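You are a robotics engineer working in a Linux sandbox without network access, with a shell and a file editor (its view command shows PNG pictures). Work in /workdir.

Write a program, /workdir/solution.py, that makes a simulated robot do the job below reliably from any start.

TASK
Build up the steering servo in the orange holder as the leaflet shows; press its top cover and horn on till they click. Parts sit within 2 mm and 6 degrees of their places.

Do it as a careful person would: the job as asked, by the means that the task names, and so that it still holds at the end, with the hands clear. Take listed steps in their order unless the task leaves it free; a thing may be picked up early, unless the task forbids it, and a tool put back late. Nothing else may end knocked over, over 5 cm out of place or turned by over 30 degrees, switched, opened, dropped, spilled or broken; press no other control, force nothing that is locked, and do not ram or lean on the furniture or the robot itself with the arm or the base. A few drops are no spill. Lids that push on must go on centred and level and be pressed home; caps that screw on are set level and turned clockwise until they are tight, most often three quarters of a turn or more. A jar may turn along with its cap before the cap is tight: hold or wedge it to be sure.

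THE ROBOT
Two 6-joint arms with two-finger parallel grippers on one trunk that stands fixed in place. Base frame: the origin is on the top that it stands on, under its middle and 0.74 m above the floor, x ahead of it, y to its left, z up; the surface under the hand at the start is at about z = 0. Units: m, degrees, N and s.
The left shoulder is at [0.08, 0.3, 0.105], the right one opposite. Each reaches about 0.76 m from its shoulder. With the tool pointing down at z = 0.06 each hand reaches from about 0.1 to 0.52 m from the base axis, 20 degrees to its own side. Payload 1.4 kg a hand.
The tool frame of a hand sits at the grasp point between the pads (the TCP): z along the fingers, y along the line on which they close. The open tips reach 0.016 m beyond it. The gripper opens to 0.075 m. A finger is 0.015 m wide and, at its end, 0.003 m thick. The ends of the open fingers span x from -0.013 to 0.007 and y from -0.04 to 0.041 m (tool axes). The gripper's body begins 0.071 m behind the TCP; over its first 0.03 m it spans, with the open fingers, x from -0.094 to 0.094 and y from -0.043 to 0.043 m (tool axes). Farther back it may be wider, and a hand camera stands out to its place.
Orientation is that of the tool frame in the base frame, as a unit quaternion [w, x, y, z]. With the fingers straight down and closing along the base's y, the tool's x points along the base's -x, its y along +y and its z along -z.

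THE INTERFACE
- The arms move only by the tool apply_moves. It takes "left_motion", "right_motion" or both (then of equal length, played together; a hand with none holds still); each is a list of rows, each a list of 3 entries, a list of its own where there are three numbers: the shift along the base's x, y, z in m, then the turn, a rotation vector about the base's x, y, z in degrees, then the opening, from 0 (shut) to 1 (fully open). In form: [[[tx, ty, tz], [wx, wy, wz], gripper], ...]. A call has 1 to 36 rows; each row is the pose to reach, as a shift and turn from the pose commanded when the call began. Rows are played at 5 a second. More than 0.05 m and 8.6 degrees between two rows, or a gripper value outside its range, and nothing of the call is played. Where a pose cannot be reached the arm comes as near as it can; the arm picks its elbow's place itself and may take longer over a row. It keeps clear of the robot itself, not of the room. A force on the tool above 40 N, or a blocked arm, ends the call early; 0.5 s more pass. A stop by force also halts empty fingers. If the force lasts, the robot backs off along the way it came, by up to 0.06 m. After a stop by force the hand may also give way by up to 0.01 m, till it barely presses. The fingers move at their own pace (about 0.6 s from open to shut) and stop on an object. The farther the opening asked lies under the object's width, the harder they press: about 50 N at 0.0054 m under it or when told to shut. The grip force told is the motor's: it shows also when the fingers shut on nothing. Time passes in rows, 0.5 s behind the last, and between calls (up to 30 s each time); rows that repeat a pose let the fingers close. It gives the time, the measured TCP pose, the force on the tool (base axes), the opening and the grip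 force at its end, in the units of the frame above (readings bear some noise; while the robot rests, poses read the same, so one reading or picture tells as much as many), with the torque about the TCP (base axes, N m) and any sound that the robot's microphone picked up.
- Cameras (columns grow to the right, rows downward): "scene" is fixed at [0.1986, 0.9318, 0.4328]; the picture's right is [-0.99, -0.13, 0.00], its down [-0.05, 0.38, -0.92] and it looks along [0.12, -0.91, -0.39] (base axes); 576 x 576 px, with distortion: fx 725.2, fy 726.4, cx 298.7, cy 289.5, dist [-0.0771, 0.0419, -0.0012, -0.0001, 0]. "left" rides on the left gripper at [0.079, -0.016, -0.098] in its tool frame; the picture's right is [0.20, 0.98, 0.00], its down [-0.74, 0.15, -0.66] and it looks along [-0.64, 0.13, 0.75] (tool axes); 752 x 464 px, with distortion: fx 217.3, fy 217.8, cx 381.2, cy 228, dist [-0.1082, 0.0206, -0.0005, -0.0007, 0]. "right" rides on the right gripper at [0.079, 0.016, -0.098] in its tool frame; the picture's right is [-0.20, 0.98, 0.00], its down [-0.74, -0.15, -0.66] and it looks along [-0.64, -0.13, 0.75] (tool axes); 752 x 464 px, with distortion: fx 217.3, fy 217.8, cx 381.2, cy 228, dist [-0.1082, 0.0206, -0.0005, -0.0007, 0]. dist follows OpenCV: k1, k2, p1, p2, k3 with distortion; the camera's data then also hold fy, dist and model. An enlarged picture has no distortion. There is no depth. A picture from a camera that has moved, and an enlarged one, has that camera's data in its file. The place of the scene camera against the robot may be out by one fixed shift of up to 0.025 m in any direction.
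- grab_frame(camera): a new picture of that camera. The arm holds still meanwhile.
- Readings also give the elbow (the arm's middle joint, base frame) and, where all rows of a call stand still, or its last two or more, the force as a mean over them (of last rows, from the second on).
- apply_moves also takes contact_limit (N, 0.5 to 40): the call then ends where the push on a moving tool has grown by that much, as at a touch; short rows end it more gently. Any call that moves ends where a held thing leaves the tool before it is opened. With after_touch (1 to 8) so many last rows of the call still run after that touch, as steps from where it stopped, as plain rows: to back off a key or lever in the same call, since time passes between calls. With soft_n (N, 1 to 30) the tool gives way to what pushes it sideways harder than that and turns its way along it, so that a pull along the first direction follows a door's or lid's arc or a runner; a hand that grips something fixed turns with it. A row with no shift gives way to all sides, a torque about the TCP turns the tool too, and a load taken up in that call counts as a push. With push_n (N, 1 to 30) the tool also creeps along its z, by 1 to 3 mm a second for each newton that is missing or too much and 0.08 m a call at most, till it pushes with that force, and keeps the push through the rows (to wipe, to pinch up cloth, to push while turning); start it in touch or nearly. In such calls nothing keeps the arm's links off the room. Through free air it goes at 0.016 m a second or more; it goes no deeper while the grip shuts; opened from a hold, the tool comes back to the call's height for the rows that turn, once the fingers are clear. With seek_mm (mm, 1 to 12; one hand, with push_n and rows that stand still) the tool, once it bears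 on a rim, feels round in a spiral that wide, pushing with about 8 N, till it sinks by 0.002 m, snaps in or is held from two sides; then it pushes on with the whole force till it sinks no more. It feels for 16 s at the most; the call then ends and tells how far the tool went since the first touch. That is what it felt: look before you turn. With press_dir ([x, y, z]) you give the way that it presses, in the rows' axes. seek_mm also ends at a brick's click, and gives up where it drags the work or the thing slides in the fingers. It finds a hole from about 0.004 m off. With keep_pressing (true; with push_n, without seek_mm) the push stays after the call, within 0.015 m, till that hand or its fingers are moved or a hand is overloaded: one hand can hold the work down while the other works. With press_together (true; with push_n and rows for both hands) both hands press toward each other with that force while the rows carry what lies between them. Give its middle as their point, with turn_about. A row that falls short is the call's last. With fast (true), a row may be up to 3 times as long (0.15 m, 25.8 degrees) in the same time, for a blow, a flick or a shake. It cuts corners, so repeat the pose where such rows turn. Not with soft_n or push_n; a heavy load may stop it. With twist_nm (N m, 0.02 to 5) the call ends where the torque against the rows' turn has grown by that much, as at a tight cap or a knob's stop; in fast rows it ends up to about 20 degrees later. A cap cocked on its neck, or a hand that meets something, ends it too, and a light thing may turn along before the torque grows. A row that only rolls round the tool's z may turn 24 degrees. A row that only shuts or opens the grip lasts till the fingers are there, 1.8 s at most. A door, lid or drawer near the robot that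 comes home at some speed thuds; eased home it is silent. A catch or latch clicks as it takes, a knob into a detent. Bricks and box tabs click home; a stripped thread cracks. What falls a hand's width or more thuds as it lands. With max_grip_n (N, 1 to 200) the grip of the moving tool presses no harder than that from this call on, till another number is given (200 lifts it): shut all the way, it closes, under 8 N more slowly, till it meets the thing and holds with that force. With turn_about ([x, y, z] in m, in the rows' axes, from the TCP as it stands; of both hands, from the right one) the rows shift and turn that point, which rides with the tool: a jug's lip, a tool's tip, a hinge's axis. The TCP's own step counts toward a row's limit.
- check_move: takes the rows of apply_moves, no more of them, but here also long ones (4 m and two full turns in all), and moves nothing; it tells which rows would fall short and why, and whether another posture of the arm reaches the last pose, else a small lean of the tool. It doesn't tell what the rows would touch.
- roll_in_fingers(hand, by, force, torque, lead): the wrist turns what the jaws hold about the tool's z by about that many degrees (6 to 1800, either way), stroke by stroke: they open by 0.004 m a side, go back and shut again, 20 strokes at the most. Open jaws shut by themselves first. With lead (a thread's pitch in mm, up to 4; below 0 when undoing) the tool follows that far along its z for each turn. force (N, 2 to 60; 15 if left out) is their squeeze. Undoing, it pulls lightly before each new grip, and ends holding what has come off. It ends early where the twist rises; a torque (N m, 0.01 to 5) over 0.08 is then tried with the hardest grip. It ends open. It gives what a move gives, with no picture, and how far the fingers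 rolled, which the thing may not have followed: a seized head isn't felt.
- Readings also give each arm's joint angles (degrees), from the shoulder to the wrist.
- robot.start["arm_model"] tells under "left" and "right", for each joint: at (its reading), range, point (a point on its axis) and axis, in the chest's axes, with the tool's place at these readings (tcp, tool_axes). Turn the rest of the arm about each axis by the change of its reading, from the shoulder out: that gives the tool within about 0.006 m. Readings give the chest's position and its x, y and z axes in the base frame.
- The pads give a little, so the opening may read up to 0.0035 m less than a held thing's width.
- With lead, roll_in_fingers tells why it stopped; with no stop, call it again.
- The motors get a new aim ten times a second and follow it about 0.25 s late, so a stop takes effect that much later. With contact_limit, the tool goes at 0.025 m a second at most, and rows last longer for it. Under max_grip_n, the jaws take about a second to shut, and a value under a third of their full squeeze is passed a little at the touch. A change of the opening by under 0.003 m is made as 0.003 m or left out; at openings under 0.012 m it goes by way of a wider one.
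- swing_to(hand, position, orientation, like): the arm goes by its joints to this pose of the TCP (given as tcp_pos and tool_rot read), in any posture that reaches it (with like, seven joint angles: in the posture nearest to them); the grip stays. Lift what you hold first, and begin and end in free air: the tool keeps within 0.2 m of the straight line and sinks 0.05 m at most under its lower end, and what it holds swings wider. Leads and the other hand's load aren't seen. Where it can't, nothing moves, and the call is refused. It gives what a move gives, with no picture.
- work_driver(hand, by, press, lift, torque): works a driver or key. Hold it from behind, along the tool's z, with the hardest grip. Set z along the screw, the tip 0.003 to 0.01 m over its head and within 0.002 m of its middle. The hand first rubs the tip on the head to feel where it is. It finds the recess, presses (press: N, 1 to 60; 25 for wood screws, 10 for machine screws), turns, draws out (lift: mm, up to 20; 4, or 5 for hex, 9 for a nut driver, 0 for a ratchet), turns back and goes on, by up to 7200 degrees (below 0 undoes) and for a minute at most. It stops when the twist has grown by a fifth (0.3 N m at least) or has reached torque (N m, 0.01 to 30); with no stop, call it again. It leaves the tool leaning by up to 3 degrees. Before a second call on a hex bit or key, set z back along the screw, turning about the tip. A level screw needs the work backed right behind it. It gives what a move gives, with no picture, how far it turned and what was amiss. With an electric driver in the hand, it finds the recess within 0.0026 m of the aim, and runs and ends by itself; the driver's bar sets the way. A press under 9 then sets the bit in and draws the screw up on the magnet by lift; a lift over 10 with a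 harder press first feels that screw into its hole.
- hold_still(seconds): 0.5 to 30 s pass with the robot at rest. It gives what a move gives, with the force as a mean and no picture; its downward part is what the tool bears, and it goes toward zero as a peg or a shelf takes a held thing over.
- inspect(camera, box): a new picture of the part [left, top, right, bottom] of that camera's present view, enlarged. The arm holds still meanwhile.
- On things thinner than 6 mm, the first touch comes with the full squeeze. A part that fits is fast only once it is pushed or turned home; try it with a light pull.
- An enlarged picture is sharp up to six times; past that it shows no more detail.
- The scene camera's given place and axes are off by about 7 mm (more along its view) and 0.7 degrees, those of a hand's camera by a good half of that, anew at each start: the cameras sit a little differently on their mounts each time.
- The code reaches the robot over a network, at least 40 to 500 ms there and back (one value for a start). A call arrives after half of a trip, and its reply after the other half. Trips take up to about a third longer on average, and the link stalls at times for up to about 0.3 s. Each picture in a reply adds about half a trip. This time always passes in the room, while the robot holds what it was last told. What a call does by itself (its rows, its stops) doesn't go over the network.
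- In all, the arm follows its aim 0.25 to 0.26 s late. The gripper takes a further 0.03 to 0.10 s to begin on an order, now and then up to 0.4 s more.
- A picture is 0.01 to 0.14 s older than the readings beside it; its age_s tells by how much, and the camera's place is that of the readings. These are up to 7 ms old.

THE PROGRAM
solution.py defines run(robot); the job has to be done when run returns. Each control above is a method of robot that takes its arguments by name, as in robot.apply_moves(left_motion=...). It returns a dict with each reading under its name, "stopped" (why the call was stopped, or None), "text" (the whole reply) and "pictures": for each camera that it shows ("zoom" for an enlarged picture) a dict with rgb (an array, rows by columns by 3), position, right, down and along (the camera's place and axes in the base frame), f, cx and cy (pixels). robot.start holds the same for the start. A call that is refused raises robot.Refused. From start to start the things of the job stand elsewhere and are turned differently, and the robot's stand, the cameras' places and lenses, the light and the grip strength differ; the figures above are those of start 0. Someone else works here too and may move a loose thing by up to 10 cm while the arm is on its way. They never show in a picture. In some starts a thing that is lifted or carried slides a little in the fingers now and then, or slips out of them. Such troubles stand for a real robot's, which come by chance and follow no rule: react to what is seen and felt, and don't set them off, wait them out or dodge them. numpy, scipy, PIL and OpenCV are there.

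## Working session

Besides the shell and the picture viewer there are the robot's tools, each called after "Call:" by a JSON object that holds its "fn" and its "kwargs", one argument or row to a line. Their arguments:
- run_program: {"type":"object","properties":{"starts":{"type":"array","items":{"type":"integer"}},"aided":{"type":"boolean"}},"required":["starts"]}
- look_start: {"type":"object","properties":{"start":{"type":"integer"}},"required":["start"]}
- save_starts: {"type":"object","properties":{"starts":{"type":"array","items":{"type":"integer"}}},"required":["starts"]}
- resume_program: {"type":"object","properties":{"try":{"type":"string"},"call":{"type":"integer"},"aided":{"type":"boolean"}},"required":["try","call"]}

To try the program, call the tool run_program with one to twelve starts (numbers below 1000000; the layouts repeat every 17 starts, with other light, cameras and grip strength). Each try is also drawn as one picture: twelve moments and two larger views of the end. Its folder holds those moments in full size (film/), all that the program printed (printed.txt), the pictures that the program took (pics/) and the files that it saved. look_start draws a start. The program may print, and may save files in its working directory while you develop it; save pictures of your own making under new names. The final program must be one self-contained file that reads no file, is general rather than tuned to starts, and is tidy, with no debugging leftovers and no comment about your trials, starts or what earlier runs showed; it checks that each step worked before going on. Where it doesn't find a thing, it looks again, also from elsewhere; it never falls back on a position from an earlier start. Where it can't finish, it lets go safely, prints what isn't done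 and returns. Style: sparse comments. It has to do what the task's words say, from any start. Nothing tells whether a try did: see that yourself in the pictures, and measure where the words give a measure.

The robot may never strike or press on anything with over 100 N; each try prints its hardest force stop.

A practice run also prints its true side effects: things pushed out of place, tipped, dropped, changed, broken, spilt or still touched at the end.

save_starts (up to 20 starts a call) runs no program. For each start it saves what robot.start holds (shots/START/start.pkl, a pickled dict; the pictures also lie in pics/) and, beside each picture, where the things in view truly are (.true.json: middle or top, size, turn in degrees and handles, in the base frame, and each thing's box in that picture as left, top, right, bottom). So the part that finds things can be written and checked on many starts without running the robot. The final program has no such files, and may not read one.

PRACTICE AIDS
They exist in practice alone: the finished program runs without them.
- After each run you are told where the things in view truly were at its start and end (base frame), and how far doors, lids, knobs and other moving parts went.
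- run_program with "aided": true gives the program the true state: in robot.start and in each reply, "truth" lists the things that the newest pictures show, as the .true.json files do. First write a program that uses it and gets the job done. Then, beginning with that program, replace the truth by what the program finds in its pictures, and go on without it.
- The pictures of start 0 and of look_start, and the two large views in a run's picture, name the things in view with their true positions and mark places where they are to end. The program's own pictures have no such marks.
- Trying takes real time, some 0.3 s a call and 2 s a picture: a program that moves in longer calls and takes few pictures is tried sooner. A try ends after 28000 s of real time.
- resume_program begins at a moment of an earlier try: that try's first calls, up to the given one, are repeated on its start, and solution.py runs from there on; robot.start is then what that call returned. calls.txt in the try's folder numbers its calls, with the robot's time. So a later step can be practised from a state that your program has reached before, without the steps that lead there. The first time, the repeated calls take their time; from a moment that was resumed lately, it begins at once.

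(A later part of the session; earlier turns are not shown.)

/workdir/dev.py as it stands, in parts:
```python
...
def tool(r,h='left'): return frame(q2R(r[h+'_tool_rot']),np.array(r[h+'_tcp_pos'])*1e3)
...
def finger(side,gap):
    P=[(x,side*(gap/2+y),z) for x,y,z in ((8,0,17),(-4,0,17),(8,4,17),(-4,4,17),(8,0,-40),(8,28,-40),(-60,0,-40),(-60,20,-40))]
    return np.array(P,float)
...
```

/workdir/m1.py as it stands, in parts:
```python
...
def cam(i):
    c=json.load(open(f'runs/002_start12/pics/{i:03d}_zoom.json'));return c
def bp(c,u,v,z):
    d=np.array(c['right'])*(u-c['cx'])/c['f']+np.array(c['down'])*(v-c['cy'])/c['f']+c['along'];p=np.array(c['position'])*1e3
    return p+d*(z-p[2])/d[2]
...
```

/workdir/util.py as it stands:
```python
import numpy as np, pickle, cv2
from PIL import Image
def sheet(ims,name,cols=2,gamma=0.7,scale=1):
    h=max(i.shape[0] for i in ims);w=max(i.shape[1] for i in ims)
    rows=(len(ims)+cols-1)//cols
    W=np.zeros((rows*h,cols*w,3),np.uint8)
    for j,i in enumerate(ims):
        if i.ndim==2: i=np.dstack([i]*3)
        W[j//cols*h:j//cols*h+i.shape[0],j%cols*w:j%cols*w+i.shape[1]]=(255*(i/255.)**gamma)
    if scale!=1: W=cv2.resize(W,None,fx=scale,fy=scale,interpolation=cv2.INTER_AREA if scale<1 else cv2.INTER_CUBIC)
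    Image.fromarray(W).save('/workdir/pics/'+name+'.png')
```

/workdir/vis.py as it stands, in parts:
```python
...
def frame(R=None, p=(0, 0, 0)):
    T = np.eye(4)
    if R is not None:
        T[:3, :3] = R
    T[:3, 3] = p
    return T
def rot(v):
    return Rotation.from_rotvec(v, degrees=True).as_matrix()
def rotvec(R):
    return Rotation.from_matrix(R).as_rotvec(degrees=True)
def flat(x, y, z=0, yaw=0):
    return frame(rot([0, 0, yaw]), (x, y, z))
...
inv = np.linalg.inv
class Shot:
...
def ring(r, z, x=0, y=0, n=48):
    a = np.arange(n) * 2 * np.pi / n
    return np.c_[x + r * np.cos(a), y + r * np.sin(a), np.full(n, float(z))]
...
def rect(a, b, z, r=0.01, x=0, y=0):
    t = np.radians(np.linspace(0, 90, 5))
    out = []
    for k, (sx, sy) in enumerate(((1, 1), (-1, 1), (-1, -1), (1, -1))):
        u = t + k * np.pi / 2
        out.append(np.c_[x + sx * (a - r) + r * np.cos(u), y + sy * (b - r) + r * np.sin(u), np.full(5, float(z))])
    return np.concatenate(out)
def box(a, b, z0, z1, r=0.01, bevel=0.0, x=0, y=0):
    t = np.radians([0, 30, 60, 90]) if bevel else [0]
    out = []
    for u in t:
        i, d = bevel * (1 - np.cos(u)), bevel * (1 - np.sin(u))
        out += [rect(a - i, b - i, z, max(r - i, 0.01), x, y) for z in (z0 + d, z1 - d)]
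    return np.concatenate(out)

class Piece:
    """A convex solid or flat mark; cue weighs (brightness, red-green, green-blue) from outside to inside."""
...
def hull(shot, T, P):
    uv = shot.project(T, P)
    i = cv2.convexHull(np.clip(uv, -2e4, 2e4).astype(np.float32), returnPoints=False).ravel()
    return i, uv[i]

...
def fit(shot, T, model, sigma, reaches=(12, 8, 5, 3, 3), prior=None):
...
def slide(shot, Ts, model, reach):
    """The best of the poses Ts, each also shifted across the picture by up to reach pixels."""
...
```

Call:
{"fn": "run_program", "kwargs": {
  "starts": [0],
  "aided": true
}}

```text
start 0: the program ran to its end; ended at 307 s after 238 calls; force stops 0; side effects: none; picture: runs/008_start0/film.png
truly, at the start (base frame, m): servo case middle [0.268, -0.006, 0.03], turned 123.0 degrees; servo gear middle [0.356, 0.273, 0.024], turned -123.0 degrees; servo gear middle [0.413, 0.36, 0.025], turned -123.0 degrees; servo gear middle [0.457, 0.331, 0.025], turned -123.0 degrees; output gear middle [0.385, 0.317, 0.034], turned -123.0 degrees; ball bearing middle [0.428, 0.288, 0.023], turned -123.0 degrees; dust seal middle [0.399, 0.245, 0.022], turned -123.0 degrees; servo top cover middle [0.221, -0.107, 0.015], turned 56.0 degrees; servo horn middle [0.324, 0.209, 0.006], turned -69.0 degrees; peg block middle [0.406, 0.302, 0.013], turned -123.0 degrees; notebook middle [0.191, -0.438, 0.007], turned -143.0 degrees; leaflet middle [0.562, 0.001, 0.133], turned -126.0 degrees
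truly, at the end (base frame, m): servo case middle [0.268, -0.006, 0.03], turned 123.0 degrees; servo gear middle [0.356, 0.273, 0.024], turned -123.0 degrees; servo gear middle [0.413, 0.36, 0.025], turned -123.0 degrees; servo gear middle [0.457, 0.331, 0.025], turned -123.0 degrees; output gear middle [0.385, 0.317, 0.034], turned -123.0 degrees; ball bearing middle [0.428, 0.288, 0.023], turned -123.0 degrees; dust seal middle [0.399, 0.245, 0.022], turned -123.0 degrees; servo top cover middle [0.221, -0.107, 0.015], turned 56.0 degrees; servo horn middle [0.324, 0.209, 0.006], turned -69.0 degrees; notebook middle [0.191, -0.438, 0.007], turned -143.0 degrees; peg block middle [0.406, 0.302, 0.013], turned -123.0 degrees; leaflet middle [0.562, 0.001, 0.133], turned -126.0 degrees
-0.3, -0.18, 0.58] None
1 [0.2196, 0.1501, 0.0308] [-0.24, 0.02, 0.45] None
2 [0.2197, 0.1502, 0.0301] [-0.51, -0.29, 0.35] None
3 [0.22, 0.1501, 0.0281] [-0.1, 0.44, 0.36] None
4 [0.2201, 0.1501, 0.0274] [-0.2, -0.6, 0.74] None
5 [0.2198, 0.1504, 0.0264] [-0.34, -0.08, 0.46] None
6 [0.2198, 0.1506, 0.0256] [-0.3, 0.17, 0.83] None
7 [0.2195, 0.1507, 0.0233] [-0.28, 0.13, 0.79] None
8 [0.2198, 0.1502, 0.0224] [0.19, -0.23, 0.7] None
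9 [0.2197, 0.1505, 0.0212] [-0.37, 0.06, 0.53] None
10 [0.2199, 0.1497, 0.0203] [-0.29, 0.39, 0.61] None
11 [0.2199, 0.1503, 0.0197] [-0.44, -0.01, 0.2] None
12 [0.2199, 0.1504, 0.0189] [-0.23, -0.09, 0.57] None
13 [0.221, 0.1507, 0.018] [-0.18, -0.35, 0.74] None
14 [0.2208, 0.1505, 0.0178] [-0.11, -1.21, 2.35] None
15 [0.2205, 0.15, 0.0178] [-0.02, -0.44, 3.14] None
16 [0.2205, 0.15, 0.0178] [-0.09, -0.67, 3.01] None
17 [0.2203, 0.1496, 0.0176] [-0.27, -0.27, 4.53] None
18 [0.2205, 0.1499, 0.0177] [0.05, -0.73, 4.99] None
19 [0.2206, 0.15, 0.0176] [-0.56, -0.78, 6.86] None
20 [0.2205, 0.1498, 0.0175] [-0.79, 0.18, 7.54] None
21 [0.2205, 0.15, 0.0174] [-0.39, -1.13, 8.79] None
22 [0.2206, 0.1501, 0.0174] [-1.2, -1.34, 10.36] None
23 [0.2206, 0.1501, 0.0173] [-1.18, -0.93, 11.67] None
24 [0.2206, 0.1501, 0.0173] [-1.09, -1.33, 10.88] None
25 [0.2205, 0.1501, 0.0174] [-1.96, -0.38, 12.55] None
26 [0.2205, 0.1501, 0.0174] [-1.81, -0.7, 12.83] None
27 [0.2204, 0.1502, 0.0174] [-1.67, -1.07, 13.69] None
[0.22 0.15 0.03] [ -0.7   1.4 -12.7] [-0.5 -0.1 -0. ] [53.8, -2.8, 0.0, 132.7, 50.5, 90.2, -66.2] None
[0.22 0.15 0.03] [-1.3  1.2 -3.4] [-0.7 -0.7  0.3] [53.7, -3.4, 0.0, 131.0, 53.3, 89.9, -66.5] None
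time: 303.6
left_tcp_pos: [0.2202, 0.1496, 0.0181]
left_tool_rot: [-0.005, 0.867, 0.498, -0.002]
left_contact_force: [-0.2, 0.0, 0.3]
left_ft_torque: [0.03, 0.01, 0.0]
left_opening: 0.0
left_finger_force: 38.6
left_joint angles: [53.7, -2.4, 0.0, 132.1, 50.8, 89.9, -66.5]
left_elbow: [0.0651, 0.293, 0.3687]
 stopped in row 8 (left hand): the force on the tool changed by as much as was asked; the commanded pose now lies on the row's line, as far along as the tool got
time: 305.5
left_tcp_pos: [0.2204, 0.1488, 0.0171]
left_tool_rot: [-0.002, 0.866, 0.499, -0.001]
left_contact_force: [-1.5, -0.7, 8.2]
left_mean force: [-0.74, -0.18, 7.01]
left_ft_torque: [-0.02, 0.09, -0.02]
left_opening: 0.0
left_finger_force: 38.5
left_joint angles: [53.7, -2.3, 0.0, 132.3, 50.4, 89.9, -66.4]
left_elbow: [0.065, 0.2919, 0.3688]

[0.2195, 0.1504, 0.018]
```

```bash
cd /workdir; R=$(ls -d runs/*start0 | tail -1); grep -E '^[0-9]+ \[' $R/printed.txt; cat > b8.py <<E
from dev import *
L=pickle.load(open('$R/exp4.pkl','rb'))
def holder():
    return [Piece(rect(38.7,21.6,23),(1,0,0),either=True,weight=.5,hides=False),Piece(box(38.7,21.6,5,23),(0,1.5,1.5))]+[Piece(np.r_[ring(3.26,5,sx*55.5,sy*33.2),ring(2,6.5,sx*55.5,sy*33.2)],(-1,0,0),weight=.5) for sx in(-1,1) for sy in(-1,1)]+[Piece(box(62.44,40.09,3.6,5,.8,.7),(.3,3,-1.5))]
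T=None;c=np.zeros(3);M=holder()
for tag,d,r,z in L[:20]:
    s=Shot(z);Tt=tool(r);mount=inv(Tt)@s.told;s.hidden=[hull(s,inv(mount),finger(k,22.5)+[-1,-3,0])[1] for k in(-1,1)]
    if T is None: sc,T=slide(s,[inv(s.told)@flat(312,87,3)@frame(rot([-3,-2,0]))@flat(0,0,0,-134)],M,50);p0=None
    T,q,_=fit(s,T,M,[20,20,20,5,5,5],(16,10,7,5,3,2));W=flat(0,0,0,-134)@inv(T)@inv(mount);c+=d
    if p0 is None:p0=(W[:3,3],Tt[:3,3],c.copy(),W[:3,:3]@Tt[:3,:3].T)
    print(round(q,2),'cmd',c-p0[2],'read-cmd',Tt[:3,3]-p0[1]-c+p0[2],'true-read',W[:3,3]-p0[0]-Tt[:3,3]+p0[1],rotvec(W[:3,:3]@Tt[:3,:3].T@p0[3].T))
c=np.cumsum([l[1] for l in L],0);p=np.array([l[2]['left_tcp_pos'] for l in L])*1e3;e=p-c;e-=e[:20].mean(0);tags=np.array([l[0] for l in L]);dz=np.array([l[1][2] for l in L])
for t in ('1+0','1+3','6+0','6+3','cl'):
    print(t,[(e[(tags==t)&(dz*s>0)].mean(0),e[(tags==t)&(dz*s>0)].std(0)) for s in(-1,1)])
for t in('tiny','tiny3'):print((p[tags==t]-p[tags==t][0]).T)
E
python3 b8.py
```

```text
0 [0.2194, 0.1507, 0.0315] [-0.3, -0.18, 0.58] None
1 [0.2196, 0.1501, 0.0308] [-0.24, 0.02, 0.45] None
2 [0.2197, 0.1502, 0.0301] [-0.51, -0.29, 0.35] None
3 [0.22, 0.1501, 0.0281] [-0.1, 0.44, 0.36] None
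4 [0.2201, 0.1501, 0.0274] [-0.2, -0.6, 0.74] None
5 [0.2198, 0.1504, 0.0264] [-0.34, -0.08, 0.46] None
6 [0.2198, 0.1506, 0.0256] [-0.3, 0.17, 0.83] None
7 [0.2195, 0.1507, 0.0233] [-0.28, 0.13, 0.79] None
8 [0.2198, 0.1502, 0.0224] [0.19, -0.23, 0.7] None
9 [0.2197, 0.1505, 0.0212] [-0.37, 0.06, 0.53] None
10 [0.2199, 0.1497, 0.0203] [-0.29, 0.39, 0.61] None
11 [0.2199, 0.1503, 0.0197] [-0.44, -0.01, 0.2] None
12 [0.2199, 0.1504, 0.0189] [-0.23, -0.09, 0.57] None
13 [0.221, 0.1507, 0.018] [-0.18, -0.35, 0.74] None
14 [0.2208, 0.1505, 0.0178] [-0.11, -1.21, 2.35] None
15 [0.2205, 0.15, 0.0178] [-0.02, -0.44, 3.14] None
16 [0.2205, 0.15, 0.0178] [-0.09, -0.67, 3.01] None
17 [0.2203, 0.1496, 0.0176] [-0.27, -0.27, 4.53] None
18 [0.2205, 0.1499, 0.0177] [0.05, -0.73, 4.99] None
19 [0.2206, 0.15, 0.0176] [-0.56, -0.78, 6.86] None
20 [0.2205, 0.1498, 0.0175] [-0.79, 0.18, 7.54] None
21 [0.2205, 0.15, 0.0174] [-0.39, -1.13, 8.79] None
22 [0.2206, 0.1501, 0.0174] [-1.2, -1.34, 10.36] None
23 [0.2206, 0.1501, 0.0173] [-1.18, -0.93, 11.67] None
24 [0.2206, 0.1501, 0.0173] [-1.09, -1.33, 10.88] None
25 [0.2205, 0.1501, 0.0174] [-1.96, -0.38, 12.55] None
26 [0.2205, 0.1501, 0.0174] [-1.81, -0.7, 12.83] None
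27 [0.2204, 0.1502, 0.0174] [-1.67, -1.07, 13.69] None
0.97 cmd [0. 0. 0.] read-cmd [0. 0. 0.] true-read [0. 0. 0.] [0. 0. 0.]
0.96 cmd [-0.15  0.16 -0.77] read-cmd [ 0.35 -0.06  0.87] true-read [-0.13 -0.19 -0.01] [ 0.01  0.01 -0.03]
0.97 cmd [-0.02 -0.48 -0.33] read-cmd [0.02 1.18 0.63] true-read [-0.3  -0.32  0.18] [-0.01 -0.01 -0.05]
0.97 cmd [-0.15  0.16 -0.77] read-cmd [0.65 0.74 1.07] true-read [-0.65 -0.7   0.23] [ 0.01  0.04 -0.15]
0.97 cmd [ 1.41  1.3  -1.61] read-cmd [0.09 0.9  2.11] true-read [-1.11 -1.11  0.38] [ 0.02  0.08 -0.21]
0.96 cmd [-0.15  0.16 -0.77] read-cmd [1.05 1.24 1.27] true-read [-0.52 -0.5   0.27] [ 0.03  0.08 -0.15]
0.97 cmd [-1.67 -0.59 -0.72] read-cmd [1.67 1.69 1.02] true-read [-0.11 -0.08  0.26] [-0.    0.01 -0.02]
0.97 cmd [-0.15  0.16 -0.77] read-cmd [0.75 1.54 1.27] true-read [-0.43 -0.81  0.19] [-0.02  0.03 -0.13]
0.93 cmd [-2.94 -0.1  -2.26] read-cmd [1.94 1.9  1.76] true-read [-0.11  0.28 -0.02] [-0.06 -0.05 -0.01]
0.97 cmd [-0.15  0.16 -0.77] read-cmd [0.55 1.64 1.37] true-read [-0.73 -0.67  0.2 ] [-0.01  0.03 -0.14]
0.96 cmd [-1.03 -0.49 -1.15] read-cmd [1.33 1.89 1.75] true-read [-0.53 -0.29  0.18] [-0.04  0.03 -0.08]
0.97 cmd [-0.15  0.16 -0.77] read-cmd [0.65 1.44 1.47] true-read [-0.74 -0.58  0.24] [-0.01  0.05 -0.14]
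0.96 cmd [ 0.34  1.41 -0.92] read-cmd [0.46 1.19 1.52] true-read [-1.06 -0.99  0.14] [ 0.01  0.07 -0.21]
0.96 cmd [-0.15  0.16 -0.77] read-cmd [0.45 2.14 1.37] true-read [-0.59 -0.63  0.13] [-0.01  0.05 -0.14]
0.97 cmd [ 1.49 -0.64 -0.35] read-cmd [0.71 1.84 1.95] true-read [-0.89 -1.01  0.19] [ 0.05  0.02 -0.2 ]
0.97 cmd [-0.15  0.16 -0.77] read-cmd [1.65 1.34 1.57] true-read [-0.62 -0.59  0.27] [ 0.05  0.11 -0.16]
0.97 cmd [ 0.93  0.27 -1.66] read-cmd [1.27 1.23 2.26] true-read [-0.92 -0.87  0.3 ] [ 0.04  0.1  -0.2 ]
0.96 cmd [-0.15  0.16 -0.77] read-cmd [1.85 1.04 1.47] true-read [-0.48 -0.48  0.23] [ 0.05  0.08 -0.12]
0.97 cmd [-1.26 -0.39 -0.5 ] read-cmd [2.46 1.39 1.1 ] true-read [-0.08 -0.15  0.13] [ 0.03  0.09 -0.06]
0.96 cmd [-0.15  0.16 -0.77] read-cmd [1.75 1.34 1.37] true-read [-0.55 -0.69  0.21] [ 0.02  0.09 -0.15]
1+0 [(array([ 1.14, -0.35,  1.98]), array([0.47, 0.32, 0.97])), (array([ 0.18,  0.46, -0.62]), array([0.48, 0.55, 0.75]))]
1+3 [(array([ 0.62, -0.41,  1.68]), array([0.28, 0.43, 0.81])), (array([ 0.08,  0.2 , -0.86]), array([0.39, 0.27, 0.96]))]
6+0 [(array([ 0.6 , -0.07,  1.62]), array([0.36, 0.51, 1.01])), (array([ 0.19,  0.35, -1.  ]), array([0.37, 0.42, 0.66]))]
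6+3 [(array([ 0.82, -0.2 ,  1.76]), array([0.32, 0.31, 1.09])), (array([ 0.24,  0.24, -0.86]), array([0.22, 0.27, 0.94]))]
cl [(array([ 0.72, -0.22,  2.1 ]), array([0.49, 0.24, 0.93])), (array([ 0.33,  0.43, -0.62]), array([0.32, 0.5 , 0.78]))]
[[ 0.   0.  -0.4 -0.4 -0.4  0.   0.   0.  -0.1 -0.1 -0.1 -0.1 -0.2 -0.2 -0.2  0.3  0.  -0.3 -0.5 -0.5]
 [ 0.   0.  -0.1 -0.2 -0.2 -0.1 -0.1 -0.1 -0.1 -0.1 -0.1 -0.1 -0.3 -0.3 -0.3  0.  -0.2  0.3  0.1  0.1]
 [ 0.   0.1  0.7  0.8  0.8  1.4  1.4  1.4  1.4  1.4  1.4  1.4  1.3  1.4  1.4  1.6  1.4  1.6  1.5  1.6]]
[[ 0.   0.   0.2  0.2 -0.4 -0.4 -0.4 -1.  -1.8 -2.  -1.8 -1.4 -1.9 -1.5 -1.5 -1.4 -0.6 -0.9 -0.9 -0.5]
 [ 0.   0.   0.   0.   0.2  0.3  0.3  0.5  0.3 -0.4  0.   1.   0.4  0.4  0.4  0.5  0.8  0.2  0.5 -0.3]
 [ 0.   0.  -0.1 -0.1 -0.2 -0.2 -0.2 -0.2 -0.2 -0.3 -0.4 -0.8 -0.2 -0.3 -0.3 -0.3  0.1 -0.1  0.   0.8]]
```

```bash
cd /workdir; python3 - <<'E'
exec(open('m1.py').read().split("c=cam(13)")[0])
c=cam(1);y=np.radians(-132);R=np.array([[np.cos(y),np.sin(y)],[-np.sin(y),np.cos(y)]])
for u,v,z in((741,606,265),(622,858,0),(867,1138,0),(1021,1041,0)): print(R@(bp(c,u-576,v-576,z)[:2]-[501,-100]))
E
mkdir -p src; cat > src/a_geo.py <<'E'
"""Builds the steering servo in the orange holder. Lengths are in mm, angles in degrees."""
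import itertools

import cv2
import numpy as np
from numpy.linalg import inv, norm
from scipy.ndimage import gaussian_filter1d
from scipy.spatial.transform import Rotation


class Trouble(Exception):
    """A step did not work; it may be tried again."""


# ---------------------------------------------------------------- geometry

def frame(R=None, p=(0, 0, 0)):
    T = np.eye(4)
    if R is not None:
        T[:3, :3] = R
    T[:3, 3] = p
    return T


def rot(v):
    return cv2.Rodrigues(np.radians(np.asarray(v, float)))[0]


def rotvec(R):
    return Rotation.from_matrix(R).as_rotvec(degrees=True)


def flat(x, y, z=0, yaw=0):
    return frame(rot([0, 0, yaw]), (x, y, z))


def nudge(T, d):
    return T @ frame(rot(d[3:]), d[:3])


def twist(T):
    return np.r_[T[:3, 3], rotvec(T[:3, :3])]


def shifted(T, d):
    return frame(None, d) @ T


def raised(T, h):
    return shifted(T, (0, 0, h))


def carry(T, P):
    return np.asarray(P, float) @ T[:3, :3].T + T[:3, 3]


def heading(T):
    return np.degrees(np.arctan2(T[1, 0] - T[0, 1], T[0, 0] + T[1, 1]))


def tilt(T):
    return np.degrees(np.arccos(np.clip(T[2, 2], -1, 1)))


def wrap(a, period=360):
    return (a + period / 2) % period - period / 2


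def ring(r, z, x=0, y=0, n=48):
    a = np.arange(n) * 2 * np.pi / n
    return np.c_[x + r * np.cos(a), y + r * np.sin(a), np.full(n, float(z))]


def drum(r, z0, z1, x=0, y=0):
    return np.r_[ring(r, z0, x, y), ring(r, z1, x, y)]


def rect(a, b, z, r=0.01, x=0):
    t = np.radians(np.linspace(0, 90, 5))
    return np.concatenate([
        np.c_[x + sx * (a - r) + r * np.cos(t + k * np.pi / 2), sy * (b - r) + r * np.sin(t + k * np.pi / 2), [z] * 5]
        for k, (sx, sy) in enumerate(((1, 1), (-1, 1), (-1, -1), (1, -1)))])


def box(a, b, z0, z1, r=0.01, bevel=0.0, x=0):
    layers = []
    for u in np.radians([0, 30, 60, 90] if bevel else [0]):
        inset, rise = bevel * (1 - np.cos(u)), bevel * (1 - np.sin(u))
        layers += [rect(a - inset, b - inset, z, max(r - inset, 0.01), x) for z in (z0 + rise, z1 - rise)]
    return np.concatenate(layers)


E
cat > src/b_vis.py <<'E'
# ---------------------------------------------------------------- fitting outlines to pictures

class Shot:
    """A picture, split into brightness, red-green and green-blue."""

    def __init__(self, pic):
        self.rgb = pic['rgb']
        self.h, self.w = self.rgb.shape[:2]
        self.f = np.array([pic['f'], pic.get('fy', pic['f'])])
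        self.c = np.array([pic['cx'], pic['cy']])
        self.dist = pic.get('dist')
        self.told = frame(np.array([pic['right'], pic['down'], pic['along']]).T, np.array(pic['position']) * 1e3)
        r, g, b = cv2.split(cv2.GaussianBlur(self.rgb.astype(np.float32), (0, 0), 0.7))
        s = r + g + b + 30
        self.ch = np.dstack([np.log(s), (r - g) / s, (g - b) / s])
        self.hidden = []

    def project(self, T, P):
        C = carry(T, P)
        x = C[..., :2] / np.maximum(C[..., 2:], 1.0)
        if self.dist is not None:
            k1, k2, p1, p2, _ = self.dist
            r2 = np.minimum((x * x).sum(-1, keepdims=True), 6)
            x = x * (1 + k1 * r2 + k2 * r2 * r2) + 2 * x[..., :1] * x[..., 1:] * [p1, p2] + (r2 + 2 * x * x) * [p2, p1]
        return x * self.f + self.c

    def ground(self, camera, uv, z):
        """Where the rays through these pixels meet the level z."""
        x = (np.reshape(uv, (-1, 2)) - self.c) / self.f
        if self.dist is not None:
            seen = x.copy()
            for _ in range(12):
                r2 = np.minimum((x * x).sum(-1, keepdims=True), 6)
                x = seen / (1 + self.dist[0] * r2 + self.dist[1] * r2 * r2)
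        d = np.c_[x, np.ones(len(x))] @ camera[:3, :3].T
        return camera[:3, 3] + d * (z - camera[2, 3]) / np.minimum(d[:, 2:], -1e-3)

    def hull(self, T, P):
        uv = self.project(T, P)
        i = cv2.convexHull(np.clip(uv, -2e4, 2e4).astype(np.float32), returnPoints=False).ravel()
        return i, uv[i]

    def shows(self, uv, hidden=None, margin=3):
        ok = (uv > 4).all(1) & (uv < [self.w - 5, self.h - 5]).all(1)
        for poly in self.hidden if hidden is None else hidden:
            e = np.roll(poly, -1, 0) - poly
            n = np.c_[e[:, 1], -e[:, 0]] / (norm(e, axis=1)[:, None] + 1e-9)
            ok &= (uv @ n.T - (n * poly).sum(1)).max(1) > margin
        return ok


def sample(image, uv):
    g = np.float32(uv).reshape(len(uv), -1, 2)
    v = cv2.remap(image, g[..., 0], g[..., 1], cv2.INTER_LINEAR, borderMode=cv2.BORDER_REPLICATE)
    return v.reshape(uv.shape[:-1] + image.shape[2:])


class Piece:
    """A convex solid or mark, or a toothed loop. It hides the pieces after it in a model.

    cue weighs the picture's channels so that their sum is higher inside the outline than outside.
    """

    def __init__(self, P, cue=None, name='', either=False, hides=True, loop=False, weight=1.0):
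        self.P, self.cue, self.name = np.asarray(P, float), cue, name
        self.either, self.hides, self.loop, self.weight = either, hides, loop, weight


def outline(shot, T, model, step=5):
    """Points and outward normals along the visible outlines of a model."""
    hidden, edges = list(shot.hidden), []
    for piece in model:
        i, cover = shot.hull(T, piece.P)
        if len(i) < 3:
            continue
        if piece.cue is not None:
            P = piece.P if piece.loop else piece.P[i]
            poly = shot.project(T, P)
            e = np.roll(poly, -1, 0) - poly
            length = norm(e, axis=1)
            run = np.r_[0, np.cumsum(length)]
            if piece.loop:
                s = run[:-1] + length / 2
            else:
                n = int(np.clip(run[-1] / step, 12, 500))
                s = (np.arange(n) + 0.5) * run[-1] / n
            j = np.searchsorted(run, s) - 1
            t = ((s - run[j]) / length[j])[:, None]
            X = P[j] * (1 - t) + np.roll(P, -1, 0)[j] * t
            uv, N = shot.project(T, X), np.c_[e[j, 1], -e[j, 0]] / length[j, None]
            ok = shot.shows(uv, hidden)
            if ok.any():
                edges.append(dict(piece=piece, X=X[ok], uv=uv[ok], N=N[ok]))
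        if piece.hides:
            hidden.append(cover)
    return edges


def seek_edges(shot, T, model, reach):
    edges = outline(shot, T, model)
    across, off = np.arange(-reach - 3, reach + 4), np.arange(-reach, reach + 1)
    for edge in edges:
        piece, N = edge['piece'], edge['N']
        along = np.arange(-1, 2) if piece.loop else np.arange(-2, 3)
        grid = (edge['uv'][:, None, None] + (N[:, ::-1] * [-1, 1])[:, None, None] * along[:, None, None]
                + N[:, None, None] * across[:, None])
        profile = sample(shot.ch, grid).mean(1) @ np.float32(piece.cue)
        d = -gaussian_filter1d(profile, 1.0, axis=1, order=1)[:, 2:-2]
        d = np.abs(d) if piece.either else d
        mid = d[:, 1:-1]
        peak = (mid >= d[:, :-2]) & (mid > d[:, 2:]) & (mid > 0)
        score = np.sqrt(mid * peak) * np.exp(-0.5 * (off / (0.8 * reach)) ** 2)
        j, rows = score.argmax(1), np.arange(len(d))
        a, b, c = d[rows, j], d[rows, j + 1], d[rows, j + 2]
        edge['off'] = off[j] + np.clip(0.5 * (a - c) / np.minimum(a - 2 * b + c, -1e-9), -0.5, 0.5)
        edge['w'] = np.clip((b - 0.008) / 0.03, 0, 1) * peak[rows, j] * piece.weight
    return edges


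class Fit:
    """The pose T of a model before the camera, pulled onto the picture's edges."""

    def __init__(self, shot, T, model, sigma, reaches=(12, 8, 5, 3, 2), prior=None):
        prior = T if prior is None else prior
        stiff = np.array(sigma, float) ** -2
        self.T, self.quality, self.count, self.share = T, 0.0, 0, {}
        for reach in reaches:
            edges = seek_edges(shot, T, model, reach)
            if not edges:
                return
            X, N, uv, off, strength = (np.concatenate([e[k] for e in edges]) for k in ('X', 'N', 'uv', 'off', 'w'))
            J = np.array([((shot.project(nudge(T, d), X) - uv) * N).sum(1) for d in np.eye(6) * 0.01]).T / 0.01
            drift, x = twist(inv(prior) @ T), np.zeros(6)
            for c in np.geomspace(reach, max(reach / 4, 0.7), 6):
                w = strength / (1 + ((off - J @ x) / c) ** 2) ** 2 / (2 * c) ** 2
                H = J.T @ (J * w[:, None]) + np.diag(stiff)
                x = np.linalg.solve(H, J.T @ (w * off) - drift * stiff)
            T = nudge(T, x)
        good = (np.abs(off - J @ x) < 1.2) & (strength > 0.1)
        names = np.concatenate([[e['piece'].name] * len(e['X']) for e in edges])
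        self.T, self.cov, self.quality, self.count = T, inv(H), good.mean(), good.sum()
        self.share = {name: good[names == name].mean() for name in set(names)}


def slide(shot, poses, model, reach, steps=14):
    """Ranks the poses, each shifted across the picture by up to reach pixels to where it fits best."""
    k = max(1.0, reach / steps)
    blurred = cv2.GaussianBlur(shot.ch, (0, 0), 0.7 * k)
    gx, gy = (cv2.Sobel(blurred, cv2.CV_32F, *a) * k / 8 for a in ((1, 0), (0, 1)))
    s = np.arange(-reach, reach + 0.1, k)
    shifts = np.stack(np.meshgrid(s, s), -1).reshape(-1, 2)
    slopes = {p.cue: np.dstack([gx @ np.float32(p.cue), gy @ np.float32(p.cue)]) for p in model if p.cue}
    ranked = []
    for T in poses:
        total, n = np.zeros(len(shifts)), 15.0
        for edge in outline(shot, T, model, 4 * k):
            piece, N = edge['piece'], np.float32(edge['N'])
            g = sample(slopes[piece.cue], np.float32(edge['uv'])[:, None] + np.float32(shifts))
            d = -g[..., 0] * N[:, :1] - g[..., 1] * N[:, 1:]
            d = (np.abs(d) if piece.either else d) - 0.5 * np.abs(g[..., 0] * N[:, 1:] - g[..., 1] * N[:, :1])
            total += np.tanh(np.maximum(d, 0) / 0.05).sum(0) * piece.weight
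            n += len(N) * piece.weight
        j = total.argmax()
        depth = carry(T, model[-1].P.mean(0))[2]
        ranked.append((total[j] / n, shifted(T, np.r_[shifts[j] / shot.f * depth, 0])))
    return [T for _, T in sorted(ranked, key=lambda r: -r[0])]


E
cat > src/c_arm.py <<'E'
# ---------------------------------------------------------------- the arms

DOWN = np.diag([-1.0, 1.0, -1.0])
TIP = 16.0
FULL_GAP = 75.0
WRIST_TO_TCP = np.array([44.0, 0.0, 166.3])
SHOULDER, UPPER_ARM, FOREARM, WRIST = np.array([20.0, 105.0]), 264.0, np.array([245.0, 60.0]), 74.0
JOINT_LOW = np.array([-145, -88, 2, -88, -88, -118])
JOINT_HIGH = np.array([145, 118, 175, 88, 88, 118])
FINGER_CUE = (-0.5, 3, -2)


def finger_solids(gap):
    """Generous bounds of both fingers in the tool frame."""
    low = [(7.5, 0, 16.6), (7.5, 3.4, 16.6), (-3.5, 0, 16.6), (-3.5, 3.4, 16.6)]
    mid = [(7.5, 0, 0), (7.5, 6.5, 0), (-23, 0, 0), (-23, 6.5, 0)]
    high = [(7.5, 0, -40), (7.5, 32, -40), (-75, 0, -40), (-75, 20, -40)]
    return [(np.array(a + b) + [0, gap / 2, 0]) * [1, s, 1] for s in (-1, 1) for a, b in ((low, mid), (mid, high))]


def fingertips(gap):
    tip = np.array([(7, 0.06, 15.7), (7, 2.0, 16.35), (7, 3, 15.5), (-3.3, 0.06, 15.7), (7, 0, 0), (7, 5.77, 0), (-19, 0, 0)])
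    rest = Piece([(7, y, z) for y in (-60, 60) for z in (1, -30)])
    return [rest] + [Piece((tip + [0, gap / 2, 0]) * [1, s, 1], FINGER_CUE, f'tip{s}') for s in (-1, 1)]


class Arm:
    """One arm. Its true pose is the read one corrected by joint offsets that are learnt from pictures."""

    SPREAD = np.array([1.5, 2, 2.5, 3, 3, 2, 12, 12, 8, 1.2, 1.2, 1.0, 0.4, 0.4, 0.3])

    def __init__(self, robot, side):
        self.robot, self.side = robot, side
        start = robot.start
        self.base = np.array(start['arm_model'][side]['point'][0][:2]) * 1e3 + np.array(start['chest position'][:2]) * 1e3
        self.error, self.cov = np.zeros(15), np.diag(self.SPREAD ** 2)
        self.take(start)
        self.aim, self.seen_at, self.grip = self.read, self.read, self.gap
        self.wide = Shot(start['pictures'][side])
        self.mount = inv(self.read) @ self.wide.told
        self.calibrated = False
        self.load = None

    def take(self, reply):
        w, x, y, z = reply[self.side + '_tool_rot']
        self.read = frame(Rotation.from_quat([x, y, z, w]).as_matrix(), np.array(reply[self.side + '_tcp_pos']) * 1e3)
        self.gap = reply[self.side + '_opening'] * 1e3
        self.force = np.array(reply.get(self.side + '_mean force', reply[self.side + '_contact_force']))
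        self.reply = reply

    def joints(self, T):
        """Base azimuth, shoulder, elbow, wrist pitch, wrist swing and roll for a pose."""
        W = T[:3, 3] - T[:3, :3] @ WRIST_TO_TCP - [*self.base, 0]
        azimuth = np.degrees(np.arctan2(W[1], W[0]))
        M = rot([0, 0, -azimuth]) @ T[:3, :3] @ DOWN
        pitch, swing, roll = np.arctan2(M[0, 2], M[2, 2]), -np.arcsin(np.clip(M[1, 2], -1, 1)), np.arctan2(M[1, 0], M[1, 1])
        d = np.array([norm(W[:2]), W[2]]) + WRIST * np.array([np.sin(pitch), np.cos(pitch)]) - SHOULDER
        a, b = UPPER_ARM, norm(FOREARM)
        bend = np.arccos(np.clip((d @ d - a * a - b * b) / (2 * a * b), -1, 1))
        shoulder = np.arctan2(d[0], d[1]) - np.arctan2(b * np.sin(bend), a + b * np.cos(bend))
        elbow = bend + np.arctan2(FOREARM[1], FOREARM[0])
        return np.r_[azimuth, np.degrees([shoulder, elbow, np.pi + pitch - shoulder - elbow, swing, roll])]

    def links(self, q):
        """The frames of the elbow, the wrist and the tool at these joint angles."""
        shoulder = flat(*self.base, 0, q[0]) @ frame(rot([0, q[1], 0]), (SHOULDER[0], 0, SHOULDER[1]))
        elbow = shoulder @ frame(rot([0, q[2] - 90, 0]), (0, 0, UPPER_ARM))
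        wrist = elbow @ frame(rot([0, q[3] - 90, 0]), (FOREARM[0], 0, FOREARM[1]))
        R = rot([q[4], 0, 0]) @ rot([0, 0, q[5]]) @ DOWN
        return elbow, wrist, wrist @ frame(R, R @ WRIST_TO_TCP - [0, 0, WRIST])

    def true(self, q, error=None):
        e = self.error if error is None else error
        T = self.links(q + e[:6])[2]
        return frame(rot(e[12:]) @ T[:3, :3], T[:3, 3] + e[6:9] + e[9:12])

    def solve(self, T):
        """The joint readings at which the tool truly has this pose."""
        e = self.error
        return self.joints(frame(rot(-e[12:]) @ T[:3, :3], T[:3, 3] - e[6:9] - e[9:12])) - e[:6]

    def slack(self, T):
        """How far the joints are from their ends at this pose; below zero it is out of reach."""
        q = self.solve(T)
        return min((q - JOINT_LOW).min(), (JOINT_HIGH - q).min(), (q[2] + self.error[2] - 22) / 2)

    @property
    def pose(self):
        return self.true(self.joints(self.read))

    @property
    def camera(self):
        return self.pose @ self.mount

    def correct(self, fit, place, doubt):
        """Learns the arm's error from a thing seen near place, and returns the thing's best pose."""
        moved = twist(inv(self.seen_at) @ self.read)
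        keep = np.r_[np.ones(9), np.full(6, np.exp(-norm(moved[:3]) / 120 - norm(moved[3:]) / 50))]
        self.seen_at, self.error = self.read, self.error * keep
        play = np.r_[np.zeros(9), 0.6, 0.6, 0.4, 0.08, 0.08, 0.1]
        self.cov = self.cov * np.outer(keep, keep) + np.diag(self.SPREAD ** 2 * (1 - keep ** 2) + play ** 2)
        q, V = self.joints(self.read), np.diag(np.array(doubt, float) ** 2)
        noise = 4 * fit.cov + np.diag([0.03, 0.03, 0.03, 0.05, 0.05, 0.05]) ** 2

        def miss(e):
            return twist(inv(place) @ self.true(q, e) @ self.mount @ fit.T)

        e = self.error
        for _ in range(3):
            y = miss(e)
            H = np.array([miss(e + d) - y for d in np.eye(15) * 0.01]).T / 0.01
            S = inv(H @ self.cov @ H.T + V + noise)
            pull = S @ (y + H @ (self.error - e))
            e = self.error - self.cov @ H.T @ pull
        self.error, self.cov = e, self.cov - self.cov @ H.T @ S @ H @ self.cov
        return nudge(place, V @ pull)

    def play(self, poses, rest=1, **options):
        """Sends read-space poses as rows; false if the call was stopped."""
        for k in range(0, len(poses), 30):
            part = poses[k:k + 30]
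            rows = [[list((T[:3, 3] - self.aim[:3, 3]) / 1e3), list(rotvec(T[:3, :3] @ self.aim[:3, :3].T)),
                     float(np.clip(self.grip / FULL_GAP, 0, 1))] for T in part]
            rows += rows[-1:] * (rest if k + 30 >= len(poses) else 0)
            self.take(self.robot.apply_moves(**{self.side + '_motion': rows}, **options))
            if self.reply['stopped']:
                self.aim = self.read
                return False
            self.aim = part[-1]
        return True

    def follow(self, way, pace=30.0, **options):
        """Goes through these joint readings in even rows."""
        poses, last = [], self.joints(self.aim)
        for q in way:
            ends = [self.links(last + (q - last) * t)[2] for t in np.linspace(0, 1, 5)]
            steps = np.array([twist(inv(a) @ b) for a, b in zip(ends, ends[1:])])
            n = int(4 * max(norm(steps[:, :3], axis=1).max() / pace, norm(steps[:, 3:], axis=1).max() / 7)) + 1
            poses += [self.links(last + (q - last) * (i + 1) / n)[2] for i in range(n)]
            last = q
        return self.play(poses, **options)

    def line(self, T, pace=10.0, **options):
        """Aims straight at a true pose."""
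        A = self.true(self.joints(self.aim))
        d, w = T[:3, 3] - A[:3, 3], rotvec(T[:3, :3] @ A[:3, :3].T)
        n = int(max(norm(d) / pace, norm(w) / 6)) + 1
        way = [frame(rot(w * t) @ A[:3, :3], A[:3, 3] + d * t) for t in np.arange(1, n + 1) / n]
        return self.play([self.links(self.solve(P))[2] for P in way], **options)

    def step(self, d, turn=(0, 0, 0), **options):
        """Shifts and turns the aim, so that friction and play are taken up."""
        A = self.true(self.joints(self.aim))
        return self.line(frame(rot(turn) @ A[:3, :3], A[:3, 3] + d), **options)

    def set_gap(self, gap, **options):
        self.grip = gap
        self.play([self.aim], rest=3, **options)

    def settle(self):
        """In free air the aim lies near the reading; mends it where it was lost."""
        off = twist(inv(self.aim) @ self.read)
        lost = norm(off[:3]) > 8 or norm(off[3:]) > 2.5
        if lost:
            self.aim = self.read
        return not lost

    def dress(self, pic):
        shot = Shot(pic)
        solids = finger_solids(self.gap) + [box(50, 70, -110, -40, x=-42)]
        if self.load:
            solids += [carry(self.load.held, P) for P in self.load.solids]
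        shot.hidden = [shot.hull(inv(self.mount), P)[1] for P in solids]
        return shot

    def snap(self):
        return self.dress(self.robot.grab_frame(camera=self.side)['pictures'][self.side])

    def zoom(self, points, margin):
        """An enlarged picture of these points in the tool frame."""
        wide, C = self.wide, carry(inv(self.mount), points)
        uv = wide.project(np.eye(4), C)
        pad = margin * wide.f[0] / max(C[:, 2].mean(), 50)
        size = np.array([wide.w, wide.h])
        low, high = np.clip(uv.min(0) - pad, 0, size), np.clip(uv.max(0) + pad, 0, size)
        half = size / 2 * np.clip(((high - low) / size).max(), 1 / 6, 0.7)
        mid = np.clip((low + high) / 2, half, size - half)
        corners = [int(v) for v in np.r_[mid - half, mid + half]]
        return self.dress(self.robot.inspect(camera=self.side, box=corners)['pictures']['zoom'])

    def calibrate(self):
        """Finds where the camera truly sits, from the fingertips."""
        model = fingertips(self.gap)
        shot = self.zoom(np.r_[model[1].P[:4], model[2].P[:4]], 12)
        shot.hidden, told = [], inv(self.mount)
        poses = slide(shot, [shifted(told, (0, 0, z)) for z in range(-10, 11, 2)], model, shot.f[0] * 0.08, 30)
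        fits = [Fit(shot, T, model, (9, 9, 9, 0.05, 0.05, 0.05), (8, 5, 3, 2, 2)) for T in poses[:3]]
        fit = max(fits, key=lambda f: f.quality)
        if len(fit.share) == 2 and min(fit.share.values()) > 0.7:
            self.mount, self.calibrated = inv(fit.T), True


E
cat > build.py <<'E'
import sys,glob
parts=sorted(glob.glob('/workdir/src/*.py'))
src=''.join(open(p).read() for p in parts)
open('/workdir/lib.py','w').write(src)
if len(sys.argv)>1:
    for a in sys.argv[1:]:
        if a!='final': src+='\n\n'+(open(a).read() if a.endswith('.py') else a)+'\n'
    open('/workdir/solution.py','w').write(src.rstrip('\n')+'\n')
E
python3 build.py; python3 - <<'E'
from lib import *
import pickle
np.set_printoptions(precision=1,suppress=True,linewidth=150)
class R: start=pickle.load(open('shots/12/start.pkl','rb'))
for s in('left','right'):
    a=Arm(R,s);q=a.joints(a.read);print(q,R.start[s+'_joint angles'],abs(a.links(q)[2]-a.read).max())
a=Arm(R,'left')
for l in pickle.load(open('runs/005_start0/exp2.pkl','rb'))[14:19:2]:
    a.take(l[1]);q=a.joints(a.read);print(q,l[1]['left_joint angles'],abs(a.links(q)[2]-a.read).max())
for r,z,lean in((150,200,0),(150,200,-5),(200,170,0),(200,170,-5),(120,170,-10),(200,200,5),(250,250,15),(537,36,20),(537,36,30),(537,110,30),(537,110,40),(450,36,0),(450,110,15)):
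    T=frame(rot([0,-lean,0])@DOWN,(60+r,300,z));print(r,z,lean,a.solve(T),round(a.slack(T),1))
E
```

```text
[-206.5   57.5]
[-208.   -92.3]
[215.6 -91.7]
[217.  100.3]
[-0.4 25.6 77.4 78.2 -0.4  0.4] [0.4, 25.6, 0.0, 77.3, 78.3, 89.7, 0.4] 5.684341886080802e-14
[  0.4 -20.5 110.4  61.4   0.2  -0.2] [0.5, -20.5, 0.0, 110.4, 61.4, 89.9, 0.3] 5.684341886080802e-14
[-34.2   7.7 107.4  52.    8.4  33.3] [34.2, 7.7, 0.0, 107.5, 52.0, 98.4, 33.2] 8.526512829121202e-14
[-33.8   8.8 106.3  54.2 -11.2 -45.5] [33.8, 8.8, 0.0, 106.2, 54.3, 78.8, -45.4] 5.684341886080802e-14
[-33.9  -9.5 130.   24.   -1.1  -1.7] [34.0, -9.4, 0.0, 130.0, 23.9, 89.0, -1.7] 9.947598300641403e-14
150 200 0 [  0.  -14.3  99.7  94.6  -0.    0. ] -6.6
150 200 -5 [  0.  -10.3  97.8  97.5  -0.    0. ] -9.5
200 170 0 [ 0.  -5.4 99.4 85.9 -0.   0. ] 2.1
200 170 -5 [ 0.  -1.  96.5 89.6 -0.   0. ] -1.6
120 170 -10 [  0.  -14.1 109.2  94.9  -0.    0. ] -6.9
200 200 5 [ 0.  -8.1 94.1 89.  -0.   0. ] -1.0
250 250 15 [ 0.  -1.9 76.1 90.9 -0.   0. ] -2.9
537 36 20 [ 0.  59.1 36.4 64.5 -0.   0. ] 7.2
537 36 30 [ 0.  44.3 65.9 39.9 -0.   0. ] 21.9
537 110 30 [ 0.  45.3 47.2 57.5 -0.   0. ] 12.6
537 110 40 [ 0.  33.1 71.6 35.4 -0.   0. ] 24.8
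450 36 0 [ 0.  57.9 38.8 83.3 -0.   0. ] 4.7
450 110 15 [ 0.  37.6 57.2 70.2 -0.   0. ] 17.6
```

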